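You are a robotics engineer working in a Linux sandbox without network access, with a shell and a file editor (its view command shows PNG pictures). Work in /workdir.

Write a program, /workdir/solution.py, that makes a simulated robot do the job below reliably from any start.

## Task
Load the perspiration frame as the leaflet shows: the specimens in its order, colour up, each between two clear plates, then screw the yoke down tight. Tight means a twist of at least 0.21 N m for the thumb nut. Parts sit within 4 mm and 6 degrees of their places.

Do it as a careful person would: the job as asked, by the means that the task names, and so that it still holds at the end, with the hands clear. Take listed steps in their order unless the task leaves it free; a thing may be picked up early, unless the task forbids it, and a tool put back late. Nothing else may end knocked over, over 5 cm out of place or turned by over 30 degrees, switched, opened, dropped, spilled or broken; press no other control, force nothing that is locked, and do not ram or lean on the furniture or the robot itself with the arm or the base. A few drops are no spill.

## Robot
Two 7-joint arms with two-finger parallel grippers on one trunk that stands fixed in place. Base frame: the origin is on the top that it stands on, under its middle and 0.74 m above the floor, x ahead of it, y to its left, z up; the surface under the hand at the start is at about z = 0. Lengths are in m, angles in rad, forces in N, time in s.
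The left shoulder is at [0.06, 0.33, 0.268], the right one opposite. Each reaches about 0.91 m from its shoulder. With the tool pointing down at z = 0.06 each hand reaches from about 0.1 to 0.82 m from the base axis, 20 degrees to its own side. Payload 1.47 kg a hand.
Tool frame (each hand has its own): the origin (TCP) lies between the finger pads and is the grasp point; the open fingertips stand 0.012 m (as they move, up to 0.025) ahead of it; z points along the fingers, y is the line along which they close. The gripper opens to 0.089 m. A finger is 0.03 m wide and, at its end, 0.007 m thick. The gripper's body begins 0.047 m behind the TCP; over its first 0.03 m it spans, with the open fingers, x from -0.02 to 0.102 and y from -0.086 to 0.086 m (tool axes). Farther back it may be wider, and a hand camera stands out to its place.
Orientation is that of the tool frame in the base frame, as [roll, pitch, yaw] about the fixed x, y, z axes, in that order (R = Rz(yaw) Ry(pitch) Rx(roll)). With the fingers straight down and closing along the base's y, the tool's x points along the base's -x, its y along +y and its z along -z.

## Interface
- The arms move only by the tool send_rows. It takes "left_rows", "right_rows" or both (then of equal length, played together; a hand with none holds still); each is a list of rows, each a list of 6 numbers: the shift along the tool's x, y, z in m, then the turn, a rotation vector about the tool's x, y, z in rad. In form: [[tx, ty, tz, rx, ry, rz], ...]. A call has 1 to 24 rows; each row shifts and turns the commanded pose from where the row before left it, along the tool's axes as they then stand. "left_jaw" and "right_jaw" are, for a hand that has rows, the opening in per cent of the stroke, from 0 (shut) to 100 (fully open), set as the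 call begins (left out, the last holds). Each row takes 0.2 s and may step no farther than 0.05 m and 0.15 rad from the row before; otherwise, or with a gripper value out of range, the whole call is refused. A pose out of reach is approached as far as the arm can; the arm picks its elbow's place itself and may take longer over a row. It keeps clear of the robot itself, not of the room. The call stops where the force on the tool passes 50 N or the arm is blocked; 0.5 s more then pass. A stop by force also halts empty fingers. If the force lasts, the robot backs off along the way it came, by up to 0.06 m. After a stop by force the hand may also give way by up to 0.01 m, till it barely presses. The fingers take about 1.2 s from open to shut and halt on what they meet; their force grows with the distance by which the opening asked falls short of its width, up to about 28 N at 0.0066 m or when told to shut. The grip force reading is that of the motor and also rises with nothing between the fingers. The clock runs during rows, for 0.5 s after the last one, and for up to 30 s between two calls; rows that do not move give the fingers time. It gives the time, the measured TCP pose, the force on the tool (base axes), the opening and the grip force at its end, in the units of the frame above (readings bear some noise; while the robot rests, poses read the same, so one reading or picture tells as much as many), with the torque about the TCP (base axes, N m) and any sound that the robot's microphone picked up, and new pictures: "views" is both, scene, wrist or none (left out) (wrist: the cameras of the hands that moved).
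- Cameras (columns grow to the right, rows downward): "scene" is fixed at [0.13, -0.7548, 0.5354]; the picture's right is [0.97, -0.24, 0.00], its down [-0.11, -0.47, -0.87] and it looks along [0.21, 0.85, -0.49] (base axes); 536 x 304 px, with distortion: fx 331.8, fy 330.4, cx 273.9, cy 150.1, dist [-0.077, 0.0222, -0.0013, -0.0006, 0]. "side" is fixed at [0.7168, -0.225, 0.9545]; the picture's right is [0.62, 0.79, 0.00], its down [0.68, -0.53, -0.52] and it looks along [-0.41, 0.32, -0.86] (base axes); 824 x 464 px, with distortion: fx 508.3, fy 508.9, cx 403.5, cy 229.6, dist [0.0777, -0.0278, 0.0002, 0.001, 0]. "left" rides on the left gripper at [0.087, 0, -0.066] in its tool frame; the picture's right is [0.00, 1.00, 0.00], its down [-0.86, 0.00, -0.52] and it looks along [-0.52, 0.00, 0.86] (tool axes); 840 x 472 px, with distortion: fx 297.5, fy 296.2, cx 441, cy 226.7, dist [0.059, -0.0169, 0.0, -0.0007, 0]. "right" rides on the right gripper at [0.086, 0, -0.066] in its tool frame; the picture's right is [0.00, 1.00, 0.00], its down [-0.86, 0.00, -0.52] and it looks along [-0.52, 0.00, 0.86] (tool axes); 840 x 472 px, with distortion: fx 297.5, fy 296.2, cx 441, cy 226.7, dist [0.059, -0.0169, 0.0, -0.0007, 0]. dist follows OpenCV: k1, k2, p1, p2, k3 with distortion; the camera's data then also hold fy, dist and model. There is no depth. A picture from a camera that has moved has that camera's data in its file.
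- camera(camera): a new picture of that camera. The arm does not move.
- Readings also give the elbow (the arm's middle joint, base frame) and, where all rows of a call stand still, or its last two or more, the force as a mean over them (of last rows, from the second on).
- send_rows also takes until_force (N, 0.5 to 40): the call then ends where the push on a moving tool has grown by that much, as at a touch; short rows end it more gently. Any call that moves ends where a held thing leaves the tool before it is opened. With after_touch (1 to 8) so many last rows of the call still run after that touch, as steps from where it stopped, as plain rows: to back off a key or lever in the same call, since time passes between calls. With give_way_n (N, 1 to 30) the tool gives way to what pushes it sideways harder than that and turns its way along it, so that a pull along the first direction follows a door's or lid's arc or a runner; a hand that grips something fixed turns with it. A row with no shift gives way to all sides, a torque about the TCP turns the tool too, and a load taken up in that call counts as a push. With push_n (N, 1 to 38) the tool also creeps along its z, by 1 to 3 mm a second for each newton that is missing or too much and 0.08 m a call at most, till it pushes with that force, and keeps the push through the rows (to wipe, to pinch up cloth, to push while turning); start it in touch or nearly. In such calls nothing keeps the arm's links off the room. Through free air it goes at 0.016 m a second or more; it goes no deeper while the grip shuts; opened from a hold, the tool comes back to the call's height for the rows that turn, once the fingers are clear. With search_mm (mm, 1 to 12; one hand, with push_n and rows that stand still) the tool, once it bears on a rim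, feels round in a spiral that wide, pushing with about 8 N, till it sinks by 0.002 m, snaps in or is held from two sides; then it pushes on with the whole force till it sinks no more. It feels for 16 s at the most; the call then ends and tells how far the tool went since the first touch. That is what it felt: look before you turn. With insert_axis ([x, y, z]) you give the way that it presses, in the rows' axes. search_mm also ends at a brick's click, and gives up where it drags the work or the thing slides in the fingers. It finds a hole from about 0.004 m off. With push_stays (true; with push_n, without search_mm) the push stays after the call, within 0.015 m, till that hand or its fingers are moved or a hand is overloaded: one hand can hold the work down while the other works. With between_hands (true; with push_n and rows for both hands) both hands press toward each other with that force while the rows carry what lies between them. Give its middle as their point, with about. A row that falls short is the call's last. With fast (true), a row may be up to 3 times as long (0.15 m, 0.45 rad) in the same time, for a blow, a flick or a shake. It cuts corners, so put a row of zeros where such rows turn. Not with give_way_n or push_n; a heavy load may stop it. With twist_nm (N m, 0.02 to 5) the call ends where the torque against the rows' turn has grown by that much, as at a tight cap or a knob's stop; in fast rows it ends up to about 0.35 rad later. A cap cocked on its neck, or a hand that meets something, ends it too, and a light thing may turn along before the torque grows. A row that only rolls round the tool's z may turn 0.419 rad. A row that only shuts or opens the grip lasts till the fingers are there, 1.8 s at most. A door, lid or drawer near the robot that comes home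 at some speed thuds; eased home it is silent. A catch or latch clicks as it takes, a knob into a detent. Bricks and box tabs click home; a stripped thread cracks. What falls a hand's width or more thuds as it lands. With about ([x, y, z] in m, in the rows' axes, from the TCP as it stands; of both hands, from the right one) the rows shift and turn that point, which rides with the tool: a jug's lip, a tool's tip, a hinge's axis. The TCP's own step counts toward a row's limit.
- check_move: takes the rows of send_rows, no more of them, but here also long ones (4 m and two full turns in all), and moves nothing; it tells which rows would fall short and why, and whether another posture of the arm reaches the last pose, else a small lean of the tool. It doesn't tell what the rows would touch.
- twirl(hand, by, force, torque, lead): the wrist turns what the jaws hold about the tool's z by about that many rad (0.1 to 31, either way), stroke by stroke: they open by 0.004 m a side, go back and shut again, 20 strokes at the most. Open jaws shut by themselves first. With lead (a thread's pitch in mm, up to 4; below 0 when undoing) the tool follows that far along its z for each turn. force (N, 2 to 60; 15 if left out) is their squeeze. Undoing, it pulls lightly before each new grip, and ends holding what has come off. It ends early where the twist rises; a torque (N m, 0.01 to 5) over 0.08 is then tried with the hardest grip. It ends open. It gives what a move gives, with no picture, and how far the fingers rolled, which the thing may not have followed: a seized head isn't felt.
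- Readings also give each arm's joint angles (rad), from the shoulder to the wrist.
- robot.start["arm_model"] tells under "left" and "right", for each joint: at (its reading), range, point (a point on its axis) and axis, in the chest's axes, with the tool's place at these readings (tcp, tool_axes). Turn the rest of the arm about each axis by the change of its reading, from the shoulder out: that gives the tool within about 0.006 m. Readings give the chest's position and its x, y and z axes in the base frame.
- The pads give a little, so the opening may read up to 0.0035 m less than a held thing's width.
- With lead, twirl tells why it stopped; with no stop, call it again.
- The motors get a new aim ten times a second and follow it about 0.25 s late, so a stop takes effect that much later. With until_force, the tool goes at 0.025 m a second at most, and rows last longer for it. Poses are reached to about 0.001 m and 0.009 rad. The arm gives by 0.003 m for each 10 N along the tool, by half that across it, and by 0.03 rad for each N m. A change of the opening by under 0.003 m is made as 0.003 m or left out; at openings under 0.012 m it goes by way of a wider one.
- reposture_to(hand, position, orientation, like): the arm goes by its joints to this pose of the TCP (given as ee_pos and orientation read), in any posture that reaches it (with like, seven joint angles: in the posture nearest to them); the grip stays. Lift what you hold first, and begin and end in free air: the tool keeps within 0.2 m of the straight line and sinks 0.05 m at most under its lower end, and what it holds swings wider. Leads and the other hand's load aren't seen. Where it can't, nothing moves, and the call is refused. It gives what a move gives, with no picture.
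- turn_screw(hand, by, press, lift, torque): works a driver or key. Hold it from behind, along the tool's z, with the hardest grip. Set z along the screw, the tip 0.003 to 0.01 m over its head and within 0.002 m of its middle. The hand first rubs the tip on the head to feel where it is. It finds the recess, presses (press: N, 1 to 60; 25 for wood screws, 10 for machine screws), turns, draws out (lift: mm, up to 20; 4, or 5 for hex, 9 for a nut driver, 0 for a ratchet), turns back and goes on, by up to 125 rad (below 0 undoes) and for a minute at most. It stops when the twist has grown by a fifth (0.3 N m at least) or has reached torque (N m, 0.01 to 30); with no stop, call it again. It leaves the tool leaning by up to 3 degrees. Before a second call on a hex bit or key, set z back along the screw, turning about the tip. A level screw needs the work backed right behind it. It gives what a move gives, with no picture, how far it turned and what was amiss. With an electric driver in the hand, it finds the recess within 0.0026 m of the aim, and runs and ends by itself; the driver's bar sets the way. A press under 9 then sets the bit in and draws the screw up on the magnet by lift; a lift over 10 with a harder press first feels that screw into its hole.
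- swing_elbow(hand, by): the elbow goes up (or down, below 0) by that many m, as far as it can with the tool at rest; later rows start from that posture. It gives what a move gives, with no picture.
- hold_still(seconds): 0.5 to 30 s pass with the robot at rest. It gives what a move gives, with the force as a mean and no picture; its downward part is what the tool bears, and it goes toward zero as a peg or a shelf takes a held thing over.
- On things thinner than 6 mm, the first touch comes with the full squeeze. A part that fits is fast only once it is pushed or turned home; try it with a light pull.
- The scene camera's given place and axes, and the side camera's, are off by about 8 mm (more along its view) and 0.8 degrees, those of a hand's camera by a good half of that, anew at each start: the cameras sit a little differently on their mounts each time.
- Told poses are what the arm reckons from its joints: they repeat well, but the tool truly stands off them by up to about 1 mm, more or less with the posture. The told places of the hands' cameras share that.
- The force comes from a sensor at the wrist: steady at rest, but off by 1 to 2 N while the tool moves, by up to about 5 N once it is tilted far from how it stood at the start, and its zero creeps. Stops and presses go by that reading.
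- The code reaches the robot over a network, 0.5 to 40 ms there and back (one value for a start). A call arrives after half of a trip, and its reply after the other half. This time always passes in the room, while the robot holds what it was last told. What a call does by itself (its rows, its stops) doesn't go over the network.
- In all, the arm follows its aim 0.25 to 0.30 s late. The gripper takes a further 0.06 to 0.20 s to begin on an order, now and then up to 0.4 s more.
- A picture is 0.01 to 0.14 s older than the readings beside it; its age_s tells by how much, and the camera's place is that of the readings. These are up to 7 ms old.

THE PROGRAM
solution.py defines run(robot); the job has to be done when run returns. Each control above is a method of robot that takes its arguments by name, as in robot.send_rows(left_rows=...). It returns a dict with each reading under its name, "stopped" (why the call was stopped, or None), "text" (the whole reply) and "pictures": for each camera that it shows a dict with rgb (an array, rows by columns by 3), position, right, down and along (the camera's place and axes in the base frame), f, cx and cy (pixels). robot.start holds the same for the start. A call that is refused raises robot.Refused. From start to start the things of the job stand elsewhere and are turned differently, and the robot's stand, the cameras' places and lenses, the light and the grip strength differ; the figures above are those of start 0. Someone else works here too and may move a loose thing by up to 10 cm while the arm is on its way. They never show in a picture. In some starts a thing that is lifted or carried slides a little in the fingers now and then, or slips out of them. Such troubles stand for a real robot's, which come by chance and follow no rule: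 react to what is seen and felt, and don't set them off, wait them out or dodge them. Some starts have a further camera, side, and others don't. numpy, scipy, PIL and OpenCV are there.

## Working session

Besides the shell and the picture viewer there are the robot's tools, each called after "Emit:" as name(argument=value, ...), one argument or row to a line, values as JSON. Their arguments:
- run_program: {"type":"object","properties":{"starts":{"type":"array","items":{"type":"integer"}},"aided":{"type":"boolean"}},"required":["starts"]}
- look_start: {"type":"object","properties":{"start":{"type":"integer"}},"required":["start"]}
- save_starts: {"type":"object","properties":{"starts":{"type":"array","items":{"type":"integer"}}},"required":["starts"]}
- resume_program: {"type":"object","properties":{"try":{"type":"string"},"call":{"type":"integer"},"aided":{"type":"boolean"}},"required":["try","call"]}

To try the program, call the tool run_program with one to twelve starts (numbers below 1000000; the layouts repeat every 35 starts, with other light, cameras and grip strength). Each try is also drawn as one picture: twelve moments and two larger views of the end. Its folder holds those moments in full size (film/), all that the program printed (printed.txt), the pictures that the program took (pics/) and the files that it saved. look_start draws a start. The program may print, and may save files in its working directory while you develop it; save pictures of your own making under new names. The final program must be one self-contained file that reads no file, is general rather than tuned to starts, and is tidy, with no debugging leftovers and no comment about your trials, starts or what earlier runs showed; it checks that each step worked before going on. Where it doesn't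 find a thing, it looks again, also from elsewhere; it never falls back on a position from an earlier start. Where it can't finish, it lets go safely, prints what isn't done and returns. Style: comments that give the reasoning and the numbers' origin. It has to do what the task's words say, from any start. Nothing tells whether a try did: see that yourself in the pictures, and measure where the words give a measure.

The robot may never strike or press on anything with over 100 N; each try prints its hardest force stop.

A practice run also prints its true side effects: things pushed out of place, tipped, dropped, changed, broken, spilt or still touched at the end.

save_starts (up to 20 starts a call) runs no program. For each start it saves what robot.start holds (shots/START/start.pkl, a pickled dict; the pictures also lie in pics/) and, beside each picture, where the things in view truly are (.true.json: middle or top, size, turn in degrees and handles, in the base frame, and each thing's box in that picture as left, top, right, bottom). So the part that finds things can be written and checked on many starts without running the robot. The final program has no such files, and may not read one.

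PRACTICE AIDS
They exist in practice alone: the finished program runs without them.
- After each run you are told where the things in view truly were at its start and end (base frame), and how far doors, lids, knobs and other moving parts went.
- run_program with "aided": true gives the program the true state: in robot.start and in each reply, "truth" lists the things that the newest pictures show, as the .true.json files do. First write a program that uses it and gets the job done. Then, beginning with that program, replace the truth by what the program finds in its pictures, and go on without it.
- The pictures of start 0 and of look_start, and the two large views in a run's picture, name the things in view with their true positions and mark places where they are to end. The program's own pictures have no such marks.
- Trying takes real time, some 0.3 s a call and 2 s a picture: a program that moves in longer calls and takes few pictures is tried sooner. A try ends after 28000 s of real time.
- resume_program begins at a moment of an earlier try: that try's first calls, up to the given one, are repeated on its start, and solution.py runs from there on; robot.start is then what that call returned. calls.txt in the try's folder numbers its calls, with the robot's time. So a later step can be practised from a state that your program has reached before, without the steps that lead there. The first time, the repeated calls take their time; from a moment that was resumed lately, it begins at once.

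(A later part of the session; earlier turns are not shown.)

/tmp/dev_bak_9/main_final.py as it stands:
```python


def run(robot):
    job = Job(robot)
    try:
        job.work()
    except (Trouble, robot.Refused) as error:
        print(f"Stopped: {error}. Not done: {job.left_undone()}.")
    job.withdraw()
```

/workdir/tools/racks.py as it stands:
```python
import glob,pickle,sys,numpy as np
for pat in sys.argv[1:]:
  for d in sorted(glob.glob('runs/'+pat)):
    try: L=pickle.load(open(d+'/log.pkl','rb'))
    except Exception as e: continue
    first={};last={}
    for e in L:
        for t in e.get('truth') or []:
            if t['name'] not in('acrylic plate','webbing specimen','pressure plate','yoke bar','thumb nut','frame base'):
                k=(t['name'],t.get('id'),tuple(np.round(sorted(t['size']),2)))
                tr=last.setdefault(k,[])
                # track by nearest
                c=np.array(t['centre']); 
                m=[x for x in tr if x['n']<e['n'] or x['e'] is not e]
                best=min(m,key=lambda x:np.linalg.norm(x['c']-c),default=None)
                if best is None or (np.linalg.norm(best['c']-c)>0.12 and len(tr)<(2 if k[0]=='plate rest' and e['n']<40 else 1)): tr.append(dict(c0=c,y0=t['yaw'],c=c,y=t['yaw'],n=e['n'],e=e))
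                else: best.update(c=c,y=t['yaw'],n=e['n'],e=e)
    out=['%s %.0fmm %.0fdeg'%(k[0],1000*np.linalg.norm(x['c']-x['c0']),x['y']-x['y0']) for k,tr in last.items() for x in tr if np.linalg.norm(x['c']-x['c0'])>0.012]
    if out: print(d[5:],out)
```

```bash
cd /workdir && python3 tools/racks.py '057_*'; cat dev/final.sh; cat dev/main_final.py; wc -l dev/p*.py
```

```text
cd /workdir/dev; cat p1_core.py p2a_view.py p2b_find.py p2c_fit.py p2d_fallen.py p3_job.py main_final.py | grep -v '#DBG$' > ../solution.py; python3 ../tools/lint.py; python3 -m py_compile ../solution.py; wc -l ../solution.py


def run(robot):
    job = Job(robot)
    try:
        job.work()
    except Exception as error:      # whatever it is, the hands must not stay in the work
        print(f"Stopped: {error}. Not done: {job.left_undone()}.")
    job.withdraw()
   665 dev/p1_core.py
    71 dev/p2a_view.py
   290 dev/p2b_find.py
   161 dev/p2c_fit.py
   135 dev/p2d_fallen.py
  1257 dev/p3_job.py
  2579 total
```

```bash
cd /workdir && sh dev/final.sh && wc -l solution.py && sed -n 1,420p solution.py
```

```text
2538 ../solution.py
2538 solution.py
"""Load a perspiration frame as its leaflet shows and screw the yoke down.

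The hand cameras find the parts and read the leaflet. Each part is pinched across its width,
measured again in the fingers just above the frame, and lowered until it is felt to seat.
Lengths are in m, angles in rad, forces in N; poses are 4 x 4 matrices in the base frame.
"""
import contextlib
import copy
import itertools
from dataclasses import dataclass

import cv2
import numpy as np
from scipy.optimize import least_squares
from scipy.spatial.transform import Rotation

# ----------------------------------------------------------------------------------------------
# The kit's dimensions. A part's origin is the middle of its underside, its x runs along it.
# ----------------------------------------------------------------------------------------------
RACK_TOP = 0.012                       # rails on which plates and specimens wait
STUD_X, STUD_TOP = 0.0625, 0.090       # the two studs; a plate has 1 mm of play at each
PIN_X, PIN_Y, PIN_TOP = 0.040, 0.0325, 0.060     # the four guide pins, with as much play
LEAFLET_WIDTH, LEAFLET_HEIGHT = 0.42, 0.265
LEAFLET_LEAN = np.radians(30)          # backward from its foot edge
WALL = 0.23                            # behind that edge: its 0.19 m stand and the top's rim


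@dataclass(frozen=True)
class Kind:
    name: str
    length: float
    width: float
    thickness: float        # up to the face whose outline is seen
    rest: float             # the height of its underside where it waits
    hue: float = None       # in degrees, against the grey top; None for bare metal
    chamfer: float = 0.0007


FRAME = Kind("frame", 0.170, 0.090, 0.014, 0.0)
PLATE = Kind("clear plate", 0.115, 0.058, 0.005, RACK_TOP, 190, 0.0004)
SPECIMENS = [Kind(f"{colour} specimen", 0.100, 0.040, 0.0024, RACK_TOP, angle, 0.0)
             for colour, angle in (("red", 1), ("yellow", 51), ("green", 130), ("blue", 226))]
BACK = Kind("specimen's back", 0.100, 0.040, 0.0024, 0.0, 45, 0.0)
PRESSURE_PLATE = Kind("pressure plate", 0.115, 0.058, 0.006, RACK_TOP, None, 0.0004)
YOKE = Kind("yoke", 0.158, 0.026, 0.008, 0.0, 207, 0.0004)
NUT = Kind("thumb nut", 0.030, 0.030, 0.016, 0.0, 48)
UPTURNED_NUT = Kind("upturned nut", 0.030, 0.030, 0.016, 0.0, 48)
KIT = {FRAME: 1, PLATE: 5, **dict.fromkeys(SPECIMENS, 1), PRESSURE_PLATE: 1, YOKE: 1, NUT: 2}
BOSS_X, BOSS_TOP = 0.033, 0.022        # the pressure plate's two black spring bosses
NUT_BORE, YOKE_BORE = 0.0085, 0.010
PITCH, LEAD_IN = 0.00125, 0.004        # M8; a nut sinks that far before its thread bears
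HUB_HEIGHT, HUB_WIDTH = 0.005, 0.018   # the boss under a nut's knurled head

# The robot's figures, from its data sheet.
STROKE = 0.0889
ROW_STEP, ROW_TURN, MAX_ROWS = 0.045, 0.135, 24     # a tenth under the limits of a row
STILL = [0.0] * 6
NEAR, FAR = 0.24, 0.70                 # the ring round a shoulder that an upright hand works in
TRAVEL_Z = 0.14                        # fingertips and load then pass 25 mm over the studs
RISKY = 50                             # the cost of a way that is only a last resort


class Trouble(Exception):
    """A step that could not be done."""


class NoWay(Trouble):
    """An arm can't get to a pose."""


class Missing(Trouble):
    """Something that the job needs is nowhere to be seen."""


class Blocked(Trouble):
    """Something keeps a part from its seat."""


class Dropped(Trouble):
    """The fingers have lost their part."""


# ----------------------------------------------------------------------------------------------
# Poses
# ----------------------------------------------------------------------------------------------
def rotation(vector):
    return cv2.Rodrigues(np.asarray(vector, float))[0]


def rotation_vector(matrix):
    return Rotation.from_matrix(matrix).as_rotvec()


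def make_pose(position=(0, 0, 0), matrix=None):
    pose = np.eye(4)
    pose[:3, 3] = position
    if matrix is not None:
        pose[:3, :3] = matrix
    return pose


def flat_pose(x, y, z, yaw):
    return make_pose((x, y, z), rotation((0, 0, yaw)))


def nudge(change):
    """The pose of a small shift (first three numbers) and turn (last three)."""
    return make_pose(change[:3], rotation(change[3:6]))


def inverse(pose):
    return make_pose(-pose[:3, :3].T @ pose[:3, 3], pose[:3, :3].T)


def apply(pose, points):
    return np.asarray(points) @ pose[:3, :3].T + pose[:3, 3]


def shifted(pose, x=0.0, y=0.0, z=0.0):
    return make_pose(pose[:3, 3] + (x, y, z), pose[:3, :3])


def at_height(pose, z):
    return shifted(pose, z=z - pose[2, 3])


def heading(pose):
    """The yaw of a part, or of a hand (the way its camera faces), read from the y axis."""
    return np.arctan2(-pose[0, 1], pose[1, 1])


def direction(angle):
    return np.array([np.cos(angle), np.sin(angle)])


def corners(length, width, low, high):
    return np.array(list(itertools.product((length / 2, -length / 2), (width / 2, -width / 2),
                                           (low, high))))


def wrap(angle):
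    return (angle + np.pi) % (2 * np.pi) - np.pi


FINGERS_DOWN = make_pose(matrix=np.diag([-1.0, 1.0, -1.0]))


def hand_pose(x, y, z, yaw, lean=0.0):
    """Fingers down, the camera facing along yaw; a lean swings the fingertips that way."""
    return flat_pose(x, y, z, yaw) @ nudge((0, 0, 0, 0, -lean, 0)) @ FINGERS_DOWN


def between(start, end, step, turn):
    """Poses at even steps along the straight way from start (left out) to end."""
    shift = end[:3, 3] - start[:3, 3]
    swing = rotation_vector(start[:3, :3].T @ end[:3, :3])
    count = max(1, int(np.ceil(max(np.linalg.norm(shift) / step, np.linalg.norm(swing) / turn))))
    return [make_pose(start[:3, 3] + shift * k, start[:3, :3] @ rotation(swing * k))
            for k in np.arange(1, count + 1) / count]


def subdivide(start, poses, step, turn):
    return [p for a, b in zip([start] + poses, poses) for p in between(a, b, step, turn)]


def as_rows(start, poses):
    steps = [inverse(a) @ b for a, b in zip([start] + poses, poses)]
    return [s[:3, 3].tolist() + rotation_vector(s[:3, :3]).tolist() for s in steps]


def fingertip(gap):
    """How far the fingertips stand ahead of the TCP. They ride on 55 mm links, which gives
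    the data sheet's 12 mm when open and its 25 mm at the most."""
    across = 0.0355 - (STROKE - gap) / 2
    return np.sqrt(0.055 ** 2 - across ** 2) - 0.030


def hand_balls(tool, gap, load=None):
    """Balls (x, y, z, radius) that cover the hand with its camera, and the ends of a load."""
    balls = [(0, 0, -0.11, 0.05), (0, 0, -0.07, 0.035), (0.087, 0, -0.074, 0.024),
             (0.062, 0, -0.105, 0.022), (-0.052, 0, -0.09, 0.025)]
    for side in (1, -1):
        balls += [(0, side * (gap / 2 + 0.006), 0.004, 0.017),
                  (0, side * (gap / 2 + 0.014), -0.03, 0.022),
                  (0, side * (gap / 2 + 0.016), -0.06, 0.026)]
        if load:
            balls.append((side * (load.length - load.width) / 2, 0, 0.02, load.width / 2))
    balls = np.array(balls)
    return np.c_[apply(tool, balls[:, :3]), balls[:, 3]]


# ----------------------------------------------------------------------------------------------
# One arm: its readings, its kinematics and its plain moves
# ----------------------------------------------------------------------------------------------
class Arm:
    def __init__(self, robot, readings, side):
        self.robot, self.readings, self.side = robot, readings, side
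        self.outward = 1 if side == "left" else -1
        model = robot.start["arm_model"][side]
        chest = make_pose(robot.start["chest position"], np.array(robot.start["chest axes"]).T)
        self.points = apply(chest, model["point"])
        self.axes = np.array(model["axis"]) @ chest[:3, :3].T
        self.axes /= np.linalg.norm(self.axes, axis=1, keepdims=True)
        self.zero = np.array(model["at"])
        self.tool = chest @ make_pose(model["tcp"], np.array(model["tool_axes"]).T)
        self.low, self.high = np.array(model["range"]).T
        self.low[3] = 0.45          # with a straighter elbow the arm is slow, and falls short
        self.shoulder = self.points[0]
        picture = robot.start["pictures"][side]
        axes = np.array([picture[name] for name in ("right", "down", "along")]).T
        camera = make_pose(picture["position"], Rotation.from_matrix(axes).as_matrix())
        self.mount = inverse(self.pose) @ camera     # as told; calibrating corrects it
        self.calibrated = False
        self.cast = np.zeros(3)                      # the camera's tint on the grey top
        self.shade = None                            # and how bright that is to it
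        self.load = None                             # the kind of part in the fingers,
        self.grip = None                             # its pose in the tool's axes,
        self.span = None                             # and how wide it is between them
        self.target = self.pose                      # where the next rows will start from

    @property
    def pose(self):
        turn = Rotation.from_euler("xyz", self.readings[self.side + "_orientation"])
        return make_pose(self.readings[self.side + "_ee_pos"], turn.as_matrix())

    @property
    def joints(self):
        return np.array(self.readings[self.side + "_joint angles"])

    @property
    def gap(self):
        return self.readings[self.side + "_finger_gap"]

    @property
    def force(self):
        return np.array(self.readings[self.side + "_ft_force"])

    @property
    def torque(self):
        return np.array(self.readings[self.side + "_torque"])

    def polar(self, point):
        """Distance and bearing of a point from the shoulder's upright axis."""
        x, y = point[:2] - self.shoulder[:2]
        return np.hypot(x, y), np.arctan2(y, x)

    def around(self, radius, bearing):
        return self.shoulder[:2] + radius * direction(bearing)

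    def over(self, pose, z):
        """A pose at a height over another. It is drawn in where the wrist can't be that far
        out, and keeps off the other arm's shoulder, which overhangs its column."""
        radius, bearing = self.polar(apply(pose, (0, 0, -0.25)))
        apart = pose[:2, 3] - self.shoulder[:2] * (1, -1)
        aside = np.clip((NEAR - 0.01) / np.linalg.norm(apart) - 1, 0, 0.25) * apart
        return at_height(shifted(pose, *(aside + min(0, FAR - 0.01 - radius) * direction(bearing))), z)

    def with_eye_at(self, eye, yaw, lean):
        """The pose of the hand that has its camera at a place."""
        tool = hand_pose(0, 0, 0, yaw, lean)
        return shifted(tool, *(eye - (tool @ self.mount)[:3, 3]))

    def forward(self, joints):
        """The joints' points and axes, and the tool's pose, at these joint angles."""
        turn, shift = np.eye(3), np.zeros(3)
        points, axes = np.empty((7, 3)), np.empty((7, 3))
        for i, angle in enumerate(joints - self.zero):
            points[i], axes[i] = turn @ self.points[i] + shift, turn @ self.axes[i]
            turn = turn @ rotation(self.axes[i] * angle)
            shift = points[i] - turn @ self.points[i]
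        return points, axes, make_pose(shift, turn) @ self.tool

    def solve(self, pose, joints, rounds=12, locked=None):
        """Joint angles near the given ones that reach the pose (damped least squares), or None.
        One joint may be locked."""
        joints, free = np.array(joints, float), np.arange(7) != locked
        for _ in range(rounds):
            points, axes, tool = self.forward(joints)
            miss = np.r_[pose[:3, 3] - tool[:3, 3],
                         0.3 * rotation_vector(pose[:3, :3] @ tool[:3, :3].T)]
            if np.linalg.norm(miss) < 0.001:
                return joints
            jacobian = np.vstack([np.cross(axes, tool[:3, 3] - points).T, 0.3 * axes.T]) * free
            step = jacobian.T @ np.linalg.solve(jacobian @ jacobian.T + 1e-4 * np.eye(6), miss)
            joints += step / max(1.0, np.abs(step).max() / 0.4)
        return None

    def follow(self, joints, poses):
        """The postures that the arm takes along a string of poses, or None. With a joint at the
        end of its range the robot may stand still or throw its elbow about, so that won't do."""
        postures, least = [], min(0.04, self.slack(joints) - 0.005)
        for pose in subdivide(self.forward(joints)[2], poses, 0.04, 0.3):
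            joints = self.solve(pose, joints)
            if joints is None or self.slack(joints) < least:
                return None
            postures.append(joints)
        return postures

    def slack(self, joints):
        """How far the joint nearest to an end of its range is from it."""
        return min((joints - self.low).min(), (self.high - joints).min())

    def postures(self, pose):
        """Postures that reach a pose, told apart by the forearm's roll: with the elbow upright,
        or swung to either side."""
        radius, bearing = self.polar(pose[:3, 3])
        stretch = np.interp(radius, (0.2, 0.7), (0.0, 1.0))
        seeds = [(-0.5 * roll, 1.8 * stretch - 0.6, roll, 2.8 - 2.2 * stretch, roll, 0.9, 0.0)
                 for roll in (0.0, 0.4, -0.4, 0.9, -0.9)]
        found = []
        for seed in np.array(seeds):
            seed[0] -= self.outward * bearing
            points, axes, tool = self.forward(seed)
            seed[6] = wrap(heading(pose) - heading(tool)) * np.sign(axes[6, 2])
            joints = self.solve(pose, seed, rounds=30, locked=4)
            if joints is None:
                continue
            joints[[0, 2, 6]] = wrap(joints[[0, 2, 6]])
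            if self.slack(joints) > 0.05 and all(np.abs(joints - f).max() > 0.1 for f in found):
                found.append(joints)
        return found

    def through(self, poses):
        """Strings of postures along the poses, spreading from the one nearest to the column,
        where the choice is narrowest."""
        first = int(np.argmin([self.polar(p[:3, 3])[0] + 0.1 * p[2, 3] for p in poses]))
        for joints in self.postures(poses[first]):
            back, on = self.follow(joints, poses[first::-1]), self.follow(joints, poses[first:])
            if back and on:
                yield back[::-1] + on

    def balls(self, joints, gap):
        """Balls that cover the links, and those that cover the hand."""
        points, axes, tool = self.forward(joints)
        elbow, wrist, flange = points[3], points[4], points[6]
        forearm = wrist - 0.26 * axes[4] * np.sign(axes[4] @ (wrist - elbow))
        chain = [((self.shoulder + points[2]) / 2, 0.07), (points[2], 0.07), (elbow, 0.085),
                 (forearm, 0.06), ((2 * forearm + wrist) / 3, 0.055),
                 ((forearm + 2 * wrist) / 3, 0.055), (wrist, 0.07),
                 (flange - 0.08 * tool[:3, 2], 0.05), (flange, 0.045)]
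        return np.array([np.r_[p, r] for p, r in chain]), hand_balls(tool, gap, self.load)

    def call(self, control, **arguments):
        """Give an order, keep its readings and return why it stopped, if it did."""
        reply = getattr(self.robot, control)(**arguments)
        self.readings.update(reply)
        if reply["stopped"] or control != "send_rows" or "push_n" in arguments:
            self.target = self.pose
        if self.load and "left the tool" in (reply["stopped"] or ""):
            raise Dropped(f"the {self.load.name} has slipped out of the fingers")
        return reply["stopped"]

    def send(self, rows, gap=None, **options):
        if gap is not None:
            options[self.side + "_jaw"] = float(np.clip(100 * gap / STROKE, 0, 100))
        for first in range(0, len(rows), MAX_ROWS):
            options[self.side + "_rows"] = rows[first:first + MAX_ROWS]
            stopped = self.call("send_rows", **options)
            if stopped:
                return stopped
        return None

    def move(self, poses, step=ROW_STEP, **options):
        """Go straight from pose to pose. The arm follows 0.3 s late and pictures are up to
        0.14 s old, so two still rows end the move."""
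        start = self.target
        rows = as_rows(start, subdivide(start, poses, step, ROW_TURN))
        stopped = self.send(rows + [STILL] * 2, **options)
        if not stopped:
            # Rows go on from the commanded pose, round which the joints stick by half a
            # millimetre. Over short moves the readings are averaged to know that pose.
            miss = inverse(poses[-1]) @ self.pose
            miss = np.r_[miss[:3, 3], rotation_vector(miss[:3, :3])]
            way = np.linalg.norm(self.pose[:3, 3] - start[:3, 3]) + 10 * np.linalg.norm(miss[:3])
            self.target = poses[-1] @ nudge(min(1, 0.15 + way / 0.04) * miss)
            if np.linalg.norm(miss[:3]) > 0.007:        # more than it gives under a touch
                raise NoWay(f"the {self.side} hand falls short")
        return stopped

    def feel_down(self, goal, step, up=(0, 0, 1)):
        """Go down to a pose, or until something is touched; returns whether it was. The force
        reads up to 2 N off in motion, so a touch counts when a second try gets no farther."""
        height = lambda: (self.pose - goal)[:3, 3] @ up
        for _ in range(5):
            before = height()
            line = [shifted(goal, *np.multiply(up, max(before - 0.0005, 0))), goal]
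            if not self.move(line, step=step, until_force=3.5):
                return False
            if height() > before - 0.0006:
                break
        return True

    def set_gap(self, gap):
        return self.send([STILL], gap=gap)

    def holds(self):
        """The pads give a little, so the opening may read 3.5 mm under a part's width."""
        return self.gap > self.span - 0.0045

    def twirl(self, angle, torque):
        """Screw on what is between the fingers. Returns whether the twist rose to torque. A weak
        squeeze would let them slide round a tight nut unawares, so it grows with the torque."""
        stopped = self.call("twirl", hand=self.side, by=float(angle), lead=1000 * PITCH,
                            torque=torque, force=float(np.clip(300 * torque, 15, 60)))
        return "torque asked" in (stopped or "")

    def swing_to(self, joints):
        """Go to a posture by the joints. The robot refuses a swing that takes the tool 0.2 m off
        the straight line, so a wide one is made in parts."""
        change = np.abs(joints - self.joints)
        parts = int(change.max() > 0.03) + int(change[:6].max() / 0.9)
        for posture in np.linspace(self.joints, joints, parts + 1)[1:]:
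            pose = self.forward(posture)[2]
            angles = Rotation.from_matrix(pose[:3, :3]).as_euler("xyz")
            stopped = self.call("reposture_to", hand=self.side, position=pose[:3, 3].tolist(),
                                orientation=angles.tolist(), like=posture.tolist())
            if stopped:
                raise Trouble(stopped)

    def accepts(self, poses):
```

```bash
cd /workdir && sed -n 420,830p solution.py
```

```text
    def accepts(self, poses):
        """Whether the robot's own check finds the whole way in reach and clear of itself."""
        rows = as_rows(self.pose, poses)
        reply = self.robot.check_move(**{self.side + "_rows": rows})
        return "fall short" not in reply["text"]


# ----------------------------------------------------------------------------------------------
# Finding ways that keep clear of the room
# ----------------------------------------------------------------------------------------------
def rod_clearance(balls, start, end, radius):
    start, along = np.asarray(start, float), np.subtract(end, start)
    share = np.clip((balls[:, :3] - start) @ along / (along @ along), 0, 1)
    distance = np.linalg.norm(balls[:, :3] - start - share[:, None] * along, axis=1)
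    return (distance - balls[:, 3] - radius).min()


class Pilot:
    """Plans the arms' ways. The robot keeps clear of itself, but knows nothing of the room."""

    def __init__(self, robot):
        self.robot = robot
        readings = dict(robot.start)
        self.arms = [Arm(robot, readings, side) for side in ("left", "right")]
        self.leaflet = None     # origin in the middle of its foot edge, x pointing behind it
        self.wall = None        # its distance from that edge

    def set_room(self, leaflet):
        """The wall can't be nearer to a shoulder than the 0.13 m that its arm takes up."""
        self.leaflet = leaflet
        shoulders = apply(inverse(leaflet), [arm.shoulder for arm in self.arms])
        self.wall = max(WALL, shoulders[:, 0].max() + 0.13)

    def other(self, arm):
        return self.arms[arm is self.arms[0]]

    def room_clearance(self, links, hand):
        """The least distance of the arm from the top, the leaflet and the wall behind that."""
        least = (links[:, 2] - links[:, 3]).min()
        if self.leaflet is not None:
            balls = np.vstack([links, hand])
            x, y, z = apply(inverse(self.leaflet), balls[:, :3]).T
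            before = z * np.sin(LEAFLET_LEAN) - x * np.cos(LEAFLET_LEAN)
            outside = np.maximum.reduce([before, z - LEAFLET_HEIGHT, -x])
            beside = np.abs(y) - LEAFLET_WIDTH / 2
            wedge = np.hypot(np.maximum(outside, 0), np.maximum(beside, 0))
            least = min(least, (wedge - balls[:, 3]).min(), (self.wall - x - balls[:, 3]).min())
        return least

    def own_clearance(self, arm, links, hand, other):
        """A rough measure of the room that the robot's own check will find: from the arm's
        column, the mast between the arms, and the other arm with its column and shoulder."""
        column = rod_clearance(hand, np.r_[arm.shoulder[:2], 0], arm.shoulder, 0.066)
        folded = np.linalg.norm(links[6, :3] - arm.shoulder) - 0.138
        balls = np.vstack([links, hand])
        mast = rod_clearance(balls, (0, 0, 0), (-0.1, 0, 0.9), 0.05)
        shoulder = self.other(arm).shoulder
        apart = np.linalg.norm(balls[:, None, :3] - other[:, :3], axis=2) - other[:, 3]
        return min(column, folded, mast, (apart.min(1) - balls[:, 3]).min() - 0.01,
                   rod_clearance(balls, np.r_[shoulder[:2], 0], shoulder, 0.07),
                   rod_clearance(balls, shoulder, shoulder + (0, 0, 0.01), 0.145))

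    def crowding(self, arm, postures, gap, alone=False):
        """What it costs that these postures come close to something; infinite if they meet it."""
        room = own = np.inf
        other = np.vstack(self.other(arm).balls(self.other(arm).joints, STROKE))
        other = other[:1] if alone else other
        for joints in postures:
            links, hand = arm.balls(joints, gap)
            room = min(room, self.room_clearance(links, hand))
            own = min(own, self.own_clearance(arm, links, hand, other))
        if room < 0.002 or own < -0.02:
            return np.inf
        return 60 * max(0, 0.025 - room) + 100 * max(0, 0.01 - own)

    def judge(self, arm, postures, gap, alone=False):
        """How awkward it is to go through these postures by rows; infinite if they won't do.
        An elbow that is swung far to the side brings the forearm down on the shoulder. And there
        is no telling the robot's way where the wrist turns over, or where the upper arm comes
        upright with the elbow swung."""
        if postures is None:
            return np.inf
        _, lean, spin, _, roll, _, _ = np.array(postures).T
        swung = np.abs(np.sin(lean) * np.sin(spin)).max()
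        risky = swung > 0.8 or np.abs([spin, roll]).max() > 1.8 or (np.abs(np.diff(spin)) > 0.4).any()
        slack = min(arm.slack(q) for q in postures)
        return (RISKY * risky + 15 * max(0, 0.3 - slack) ** 1.5 + 10 * max(0, swung - 0.6)
                + self.crowding(arm, postures, gap, alone))

    def routes(self, arm, goal):
        """Ways to a goal: low or over the leaflet, straight or round the shoulder, and with
        the wrist turning either way."""
        start = arm.pose
        turn = wrap(heading(goal) - heading(start))
        (r0, a0), (r1, a1) = arm.polar(start[:3, 3]), arm.polar(goal[:3, 3])
        upright = [rotation((0, 0, -heading(p))) @ p[:3, :3] for p in (start, goal)]
        tilt = rotation_vector(upright[0].T @ upright[1])
        for floor in (TRAVEL_Z, 0.22, 0.34):
            z0, z1 = max(floor, start[2, 3]), max(floor, goal[2, 3])
            for swing, bent in itertools.product((turn, turn - np.copysign(2 * np.pi, turn)),
                                                 (False, True)):
                route = [at_height(start, z0)]
                for k in np.arange(1, 7) / 6:
                    place = start[:2, 3] + k * (goal[:2, 3] - start[:2, 3])
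                    if bent:
                        radius = max(r0 + k * (r1 - r0), 0.24 if k < 1 else 0)
                        place = arm.around(radius, a0 + k * (a1 - a0))
                    matrix = (rotation((0, 0, heading(start) + k * swing)) @ upright[0]
                              @ rotation(k * tilt))
                    route.append(make_pose(np.r_[place, z0 + k * (z1 - z0)], matrix))
                yield floor, route + [goal]

    def by_rows(self, arm, options, gap):
        """The best way to the first pose of an option without a change of posture: the option,
        the route, and how awkward the rest of the option is then."""
        ranked = []
        for index, poses in enumerate(options):
            lowest = np.inf
            for floor, route in self.routes(arm, poses[0]):
                if floor > lowest:
                    break
                there = arm.follow(arm.joints, route)
                work = self.judge(arm, there and arm.follow(there[-1], poses), gap)
                way = self.judge(arm, there, gap) if work < np.inf else np.inf
                if way < np.inf:
                    travel = np.abs(np.diff([arm.joints] + there, axis=0)).sum()
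                    ranked.append((work + 0.5 * way + 0.1 * travel + 0.05 * index, index, route,
                                   work + RISKY * (way >= RISKY)))
                if way < 1:
                    lowest = floor
        for _, index, route, work in sorted(ranked, key=lambda entry: entry[0])[:6]:
            if arm.accepts(route + options[index][1:]):
                return index, route, work
        return None, None, np.inf

    def stages(self, arm, pose):
        """Free places near the arm's column, where it can change its posture."""
        bearing = arm.polar(pose[:3, 3])[1]
        for aside in (0.0, 0.5, -0.5, 1.0, -1.0):
            place = arm.around(0.27, bearing + aside)
            yield hand_pose(*place, 0.23, heading(pose) + aside)

    def new_postures(self, arm, options, gap):
        """Postures at a stage from which an option can be done, the best first, each with how
        awkward the option is then. For a small change the hand can stay where it is."""
        ranked, here = [], at_height(arm.pose, max(arm.pose[2, 3], 0.2))
        for index, poses in enumerate(options):
            lift = at_height(poses[0], max(poses[0][2, 3], TRAVEL_Z))
            for postures in arm.through(poses):
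                work = self.judge(arm, postures, gap)
                if work >= RISKY:
                    continue
                for number, stage in enumerate([here, *self.stages(arm, poses[0])]):
                    back = arm.follow(postures[0], [lift, stage])
                    way = self.judge(arm, back, gap)
                    change = np.abs(back[-1] - arm.joints)[:6] if back else None
                    if way < RISKY and (stage is not here or change.max() < 0.9):
                        ranked.append((work + 0.5 * way + 0.1 * change.sum() + 0.3 * number
                                       + 0.05 * index, stage, back[-1], work))
                        break
        distinct_ones = []
        for _, stage, joints, work in sorted(ranked, key=lambda entry: entry[0]):
            if all(np.abs(joints - other).max() > 0.5 for _, other, _ in distinct_ones):
                distinct_ones.append((stage, joints, work))
        return distinct_ones

    def in_reach(self, arm, options, gap):
        """Whether some posture does one of the options, wherever the other arm is now."""
        return any(self.judge(arm, postures, gap, alone=True) < RISKY
                   for poses in options for postures in arm.through(poses))

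    def swings(self, arm, stage, joints):
        """Strings of postures that lead to one at a stage: straight; by turning the whole arm
        to where there is more room, and by way of the plainest posture there; or high up."""
        yield [joints]
        now, then = (arm.polar(pose[:3, 3])[1] for pose in (arm.pose, stage))
        for bearing in sorted((now, then, 0, 0.6, -0.6), key=lambda b: abs(b - now) + abs(b - then)):
            first, last = (q + arm.outward * (at - bearing) * np.eye(7)[0]
                           for q, at in ((arm.joints, now), (joints, then)))
            plain = arm.postures(hand_pose(*arm.around(0.27, bearing), 0.23, bearing))[0]
            plain[6] = (first[6] + last[6]) / 2
            yield [first, plain, last, joints]
        yield [np.r_[q[:3], 1.9, q[4:]] for q in (arm.joints, joints)] + [joints]

    def change_posture(self, arm, stage, joints, gap):
        """Swing by the joints to a posture at a stage, from a stage, if that is clear."""
        near = [[s] for s in self.stages(arm, make_pose(stage[:3, 3], arm.pose[:3, :3]))]
        near += [[s] for s in self.stages(arm, arm.pose)]
        stays = np.linalg.norm((stage - arm.pose)[:2, 3]) < 0.005
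        route = [stage] if stays else self.by_rows(arm, near, gap)[1]
        self.run(arm, route or [at_height(arm.pose, max(arm.pose[2, 3], 0.23))])
        for way in self.swings(arm, stage, joints):
            swing = np.vstack([np.linspace(a, b, 12) for a, b in zip([arm.joints] + way, way)])
            tools = np.array([arm.forward(posture)[2] for posture in swing])
            level = not arm.load or (tools[:, 2, :3] @ arm.grip[:3, 2]).min() > np.cos(0.9)
            if (level and tools[:, 2, 3].min() > TRAVEL_Z + 0.03 and min(map(arm.slack, way)) > 0
                    and self.crowding(arm, swing, gap) < 1.3):
                with contextlib.suppress(self.robot.Refused):
                    for posture in way:
                        arm.swing_to(posture)
                return

    @staticmethod
    def run(arm, route, **options):
        """Follow a route. An arm that meets something on it goes back a hand's width."""
        passed = [arm.pose] + subdivide(arm.pose, route, ROW_STEP, ROW_TURN)
        stopped = arm.move(route, **options)
        if stopped:
            here = np.argmin([np.linalg.norm(pose - arm.pose) for pose in passed])
            arm.move(passed[max(0, here - 2):here + 1][::-1])
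            raise Trouble(stopped)

    def go(self, arm, options, gap=None):
        """Bring the hand to the first pose of one of the options (each a list of poses), such
        that the rest can follow in straight lines. Returns which option it took."""
        width = arm.gap if gap is None else gap
        index, route, work = self.by_rows(arm, options, width)
        for stage, joints, better in self.new_postures(arm, options, width)[:5] if work > 1 else []:
            if work > 1 and better < work - 0.6:
                self.change_posture(arm, stage, joints, width)
                index, route, work = self.by_rows(arm, options, width)
        if route is None:
            raise NoWay(f"the {arm.side} hand finds no way there")
        self.run(arm, route, gap=gap)
        return index

    def park(self, arm):
        """Take an arm off to its own side, so far that its elbow leaves the middle free or,
        where a wall is there, up along the wall."""
        for far, aside, z in ((0.53, 1.0, 0.28), (0.36, 0.9, 0.24), (0.42, 0.0, 0.46)):
            place = arm.around(far, arm.outward * aside)
            if np.linalg.norm(arm.pose[:3, 3] - np.r_[place, z]) < 0.02:
                return
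            with contextlib.suppress(NoWay):
                self.go(arm, [[hand_pose(*place, z, arm.outward * aside + turn)]
                              for turn in (0, 0.8, -0.8, 1.6, -1.6)])
                for plain in arm.postures(arm.pose)[:1]:
                    plain[6] = arm.joints[6]
                    elbows = [arm.forward(joints)[0][3] for joints in (arm.joints, plain)]
                    if arm.outward * (elbows[1] - elbows[0])[1] > 0.02:
                        self.change_posture(arm, arm.pose, plain, arm.gap)
                return


# ----------------------------------------------------------------------------------------------
# Pictures
# ----------------------------------------------------------------------------------------------
class View:
    """A picture of a hand camera. Colours are kept as logarithms, so that a contrast reads
    the same in bright and in dim light."""

    def __init__(self, arm, picture):
        self.arm, self.tool = arm, arm.pose
        self.focus = np.array([picture["f"], picture["fy"]])
        self.middle = np.array([picture["cx"], picture["cy"]])
        self.lens = picture["dist"]
        self.log = np.log(cv2.GaussianBlur(picture["rgb"].astype(np.float32), (0, 0), 0.7) + 12)
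        self.free = np.ones(self.log.shape[:2], np.float32)      # 0 where something hides the top
        self.free[440:] = 0                                      # the palm
        spare = 0.001 if arm.calibrated else 0.006               # the mount is some 4 mm off
        inner, tip = arm.gap / 2 - spare, fingertip(arm.gap) + spare
        for side in (1, -1):
            for front, back in (((0.008, 0.0), (0.016, 0.045)), ((0.02, 0.043), (0.04, 0.064))):
                self.hide(apply(self.tool, [(x, side * (inner + y), tip - behind)
                                            for thick, behind in (front, back)
                                            for x in (-0.016, 0.016)
                                            for y in (0, thick + 2 * spare)]))

    @property
    def camera(self):
        return self.tool @ self.arm.mount

    def project(self, points, camera=None):
        """The pixels of points; far outside the picture for those that the lens can't see."""
        seen = apply(inverse(self.camera if camera is None else camera), points)
        x, y = np.moveaxis(seen[..., :2] / np.maximum(seen[..., 2:], 1e-3), -1, 0)
        k1, k2, p1, p2, k3 = self.lens
        r2 = np.minimum(x * x + y * y, 3.0)
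        swell = 1 + r2 * (k1 + r2 * (k2 + r2 * k3))
        bent = np.stack([x * swell + 2 * p1 * x * y + p2 * (r2 + 2 * x * x),
                         y * swell + 2 * p2 * x * y + p1 * (r2 + 2 * y * y)], -1)
        return np.clip(bent * self.focus + self.middle, -5000, 5000)

    def hull(self, points):
        return cv2.convexHull(np.rint(self.project(points)).astype(np.int32))

    def hide(self, points):
        cv2.fillConvexPoly(self.free, self.hull(points), 0)

    def without(self, boxes):
        view = copy.copy(self)
        view.free = self.free.copy()
        for box in boxes:
            view.hide(box)
        return view

    def read(self, pixels):
        """The colours at a grid of pixels, with the tint taken off, and which of them count."""
        pixels = pixels.astype(np.float32)
        colours = cv2.remap(self.log, pixels, None, cv2.INTER_LINEAR,
                            borderMode=cv2.BORDER_REPLICATE)
        return colours - self.arm.cast, cv2.remap(self.free, pixels, None, cv2.INTER_LINEAR) > 0.99

    def patch(self, pose, xs, ys, z=0.0):
        """What is seen on a grid in the plane of a pose."""
        x, y = np.meshgrid(xs, ys)
        return self.read(self.project(apply(pose, np.stack([x, y, np.full_like(x, z)], -1))))


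def hue(colours):
    """A colour without its brightness, as a complex number: the angle is the hue (red at 0,
    green at 120 degrees, blue at 240) and the size tells how strong it is."""
    return colours @ np.exp(2j * np.pi / 3 * np.arange(3)).astype(np.complex64)


def has_hue(colours, angle, strength, spread=12):
    tone = hue(colours) * np.exp(-1j * np.radians(angle))
    return (np.abs(np.angle(tone)) < np.radians(spread)) & (np.abs(tone) > strength)


def is_cream(view, colours):
    """The backing of a specimen: a faint tint, which steel lacks, and twice the top's light."""
    return ((np.abs(hue(colours) - 0.08 * np.exp(1j * np.radians(BACK.hue))) < 0.055)
            & (colours.mean(-1) > view.arm.shade + 0.3))


def salience(colours):
    """Every part is brighter than the grey top, or more colourful, or both."""
    return colours.mean(-1) + 1.5 * np.abs(hue(colours))


# ----------------------------------------------------------------------------------------------
# Finding the parts
# ----------------------------------------------------------------------------------------------
@dataclass(eq=False)
class Part:
    kind: Kind
    pose: np.ndarray
    score: float = 0.0
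    fallen: bool = False        # then it may lie at any height, and tilted
    overturned: bool = False    # a specimen with its colour down, or a nut on its head

    @property
    def look(self):
        return (UPTURNED_NUT if self.kind is NUT else BACK) if self.overturned else self.kind

    @property
    def place(self):
        return self.pose[:3, 3]

    @property
    def lies_flat(self):
        return self.place[2] < 0.003 and self.pose[2, 2] > np.cos(0.06)

    @property
    def on_rails(self):
        return abs(self.place[2] - RACK_TOP) < 0.005 and self.pose[2, 2] > np.cos(0.12)

    @property
    def box(self):
        top = BOSS_TOP if self.kind is PRESSURE_PLATE else self.kind.thickness
        return apply(self.pose, corners(self.kind.length + 0.004, self.kind.width + 0.004,
                                        0, top + 0.002))

    def covers(self, points, margin=0.0):
        within = np.abs(apply(inverse(self.pose), points))[..., :2]
        return (within < np.array([self.kind.length, self.kind.width]) / 2 + margin).all(-1)


CELL = 0.0025      # of a plan view: about two pixels, seen from the height of the survey


def outline_scores(field, free, sizes):
    """For each size of rectangle and each cell of a plan view: how much of the outline shows
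    as an edge that rises inward, at the best of the turns tried, and that turn."""
    side = len(field)
    middle = ((side - 1) / 2, (side - 1) / 2)
    field = cv2.GaussianBlur(field, (0, 0), 0.7)
    free = cv2.erode(free.astype(np.float32), np.ones((3, 3)))
    best = {size: (np.zeros_like(field), np.zeros_like(field)) for size in sizes}
    for degrees in np.arange(0, 90, 3.75):
        spin = cv2.getRotationMatrix2D(middle, degrees, 1)
        turned, counts = (cv2.warpAffine(a, spin, (side, side)) for a in (field, free))
        slopes = [cv2.Sobel(turned, -1, 1 - axis, axis, scale=0.25) * (counts > 0.99)
                  for axis in (0, 1)]
        # The top's mottling has slopes of up to 0.03; a plate's edge on a sheen has 0.12.
        edges = {(axis, sign): cv2.dilate(
            np.clip((sign * slopes[axis] - 0.7 * np.abs(slopes[1 - axis]) - 0.03) / 0.08, 0, 1),
            np.ones((1, 3) if axis == 0 else (3, 1))) for axis in (0, 1) for sign in (1, -1)}
        for size, upright in itertools.product(sizes, (0, 1)):
            cells = np.divide(size[::-1] if upright else size, CELL)
            sides = []
            for (axis, sign), edge in edges.items():
                run = int(cells[1 - axis] / 2 - 1) * 2 + 1
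                share = cv2.blur(edge, (1, run) if axis == 0 else (run, 1))
                sides.append(np.roll(share, sign * round(cells[axis] / 2), 1 - axis))
            score = (np.minimum.reduce(sides) + sum(sides) / 4) / 2
            score = cv2.warpAffine(score, spin, (side, side),
                                   flags=cv2.WARP_INVERSE_MAP | cv2.INTER_LINEAR)
            better = score > best[size][0]
            best[size][0][better] = score[better]
            best[size][1][better] = np.radians(degrees + 90 * upright)
    return best


def peaks(score, least):
    """Row and column of a map's local maxima, the highest first."""
    smooth = cv2.GaussianBlur(score, (0, 0), 1.0)
    rows, columns = np.nonzero((smooth == cv2.dilate(smooth, np.ones((9, 9)))) & (score > least))
    return sorted(zip(rows, columns), key=lambda cell: -score[cell])
```

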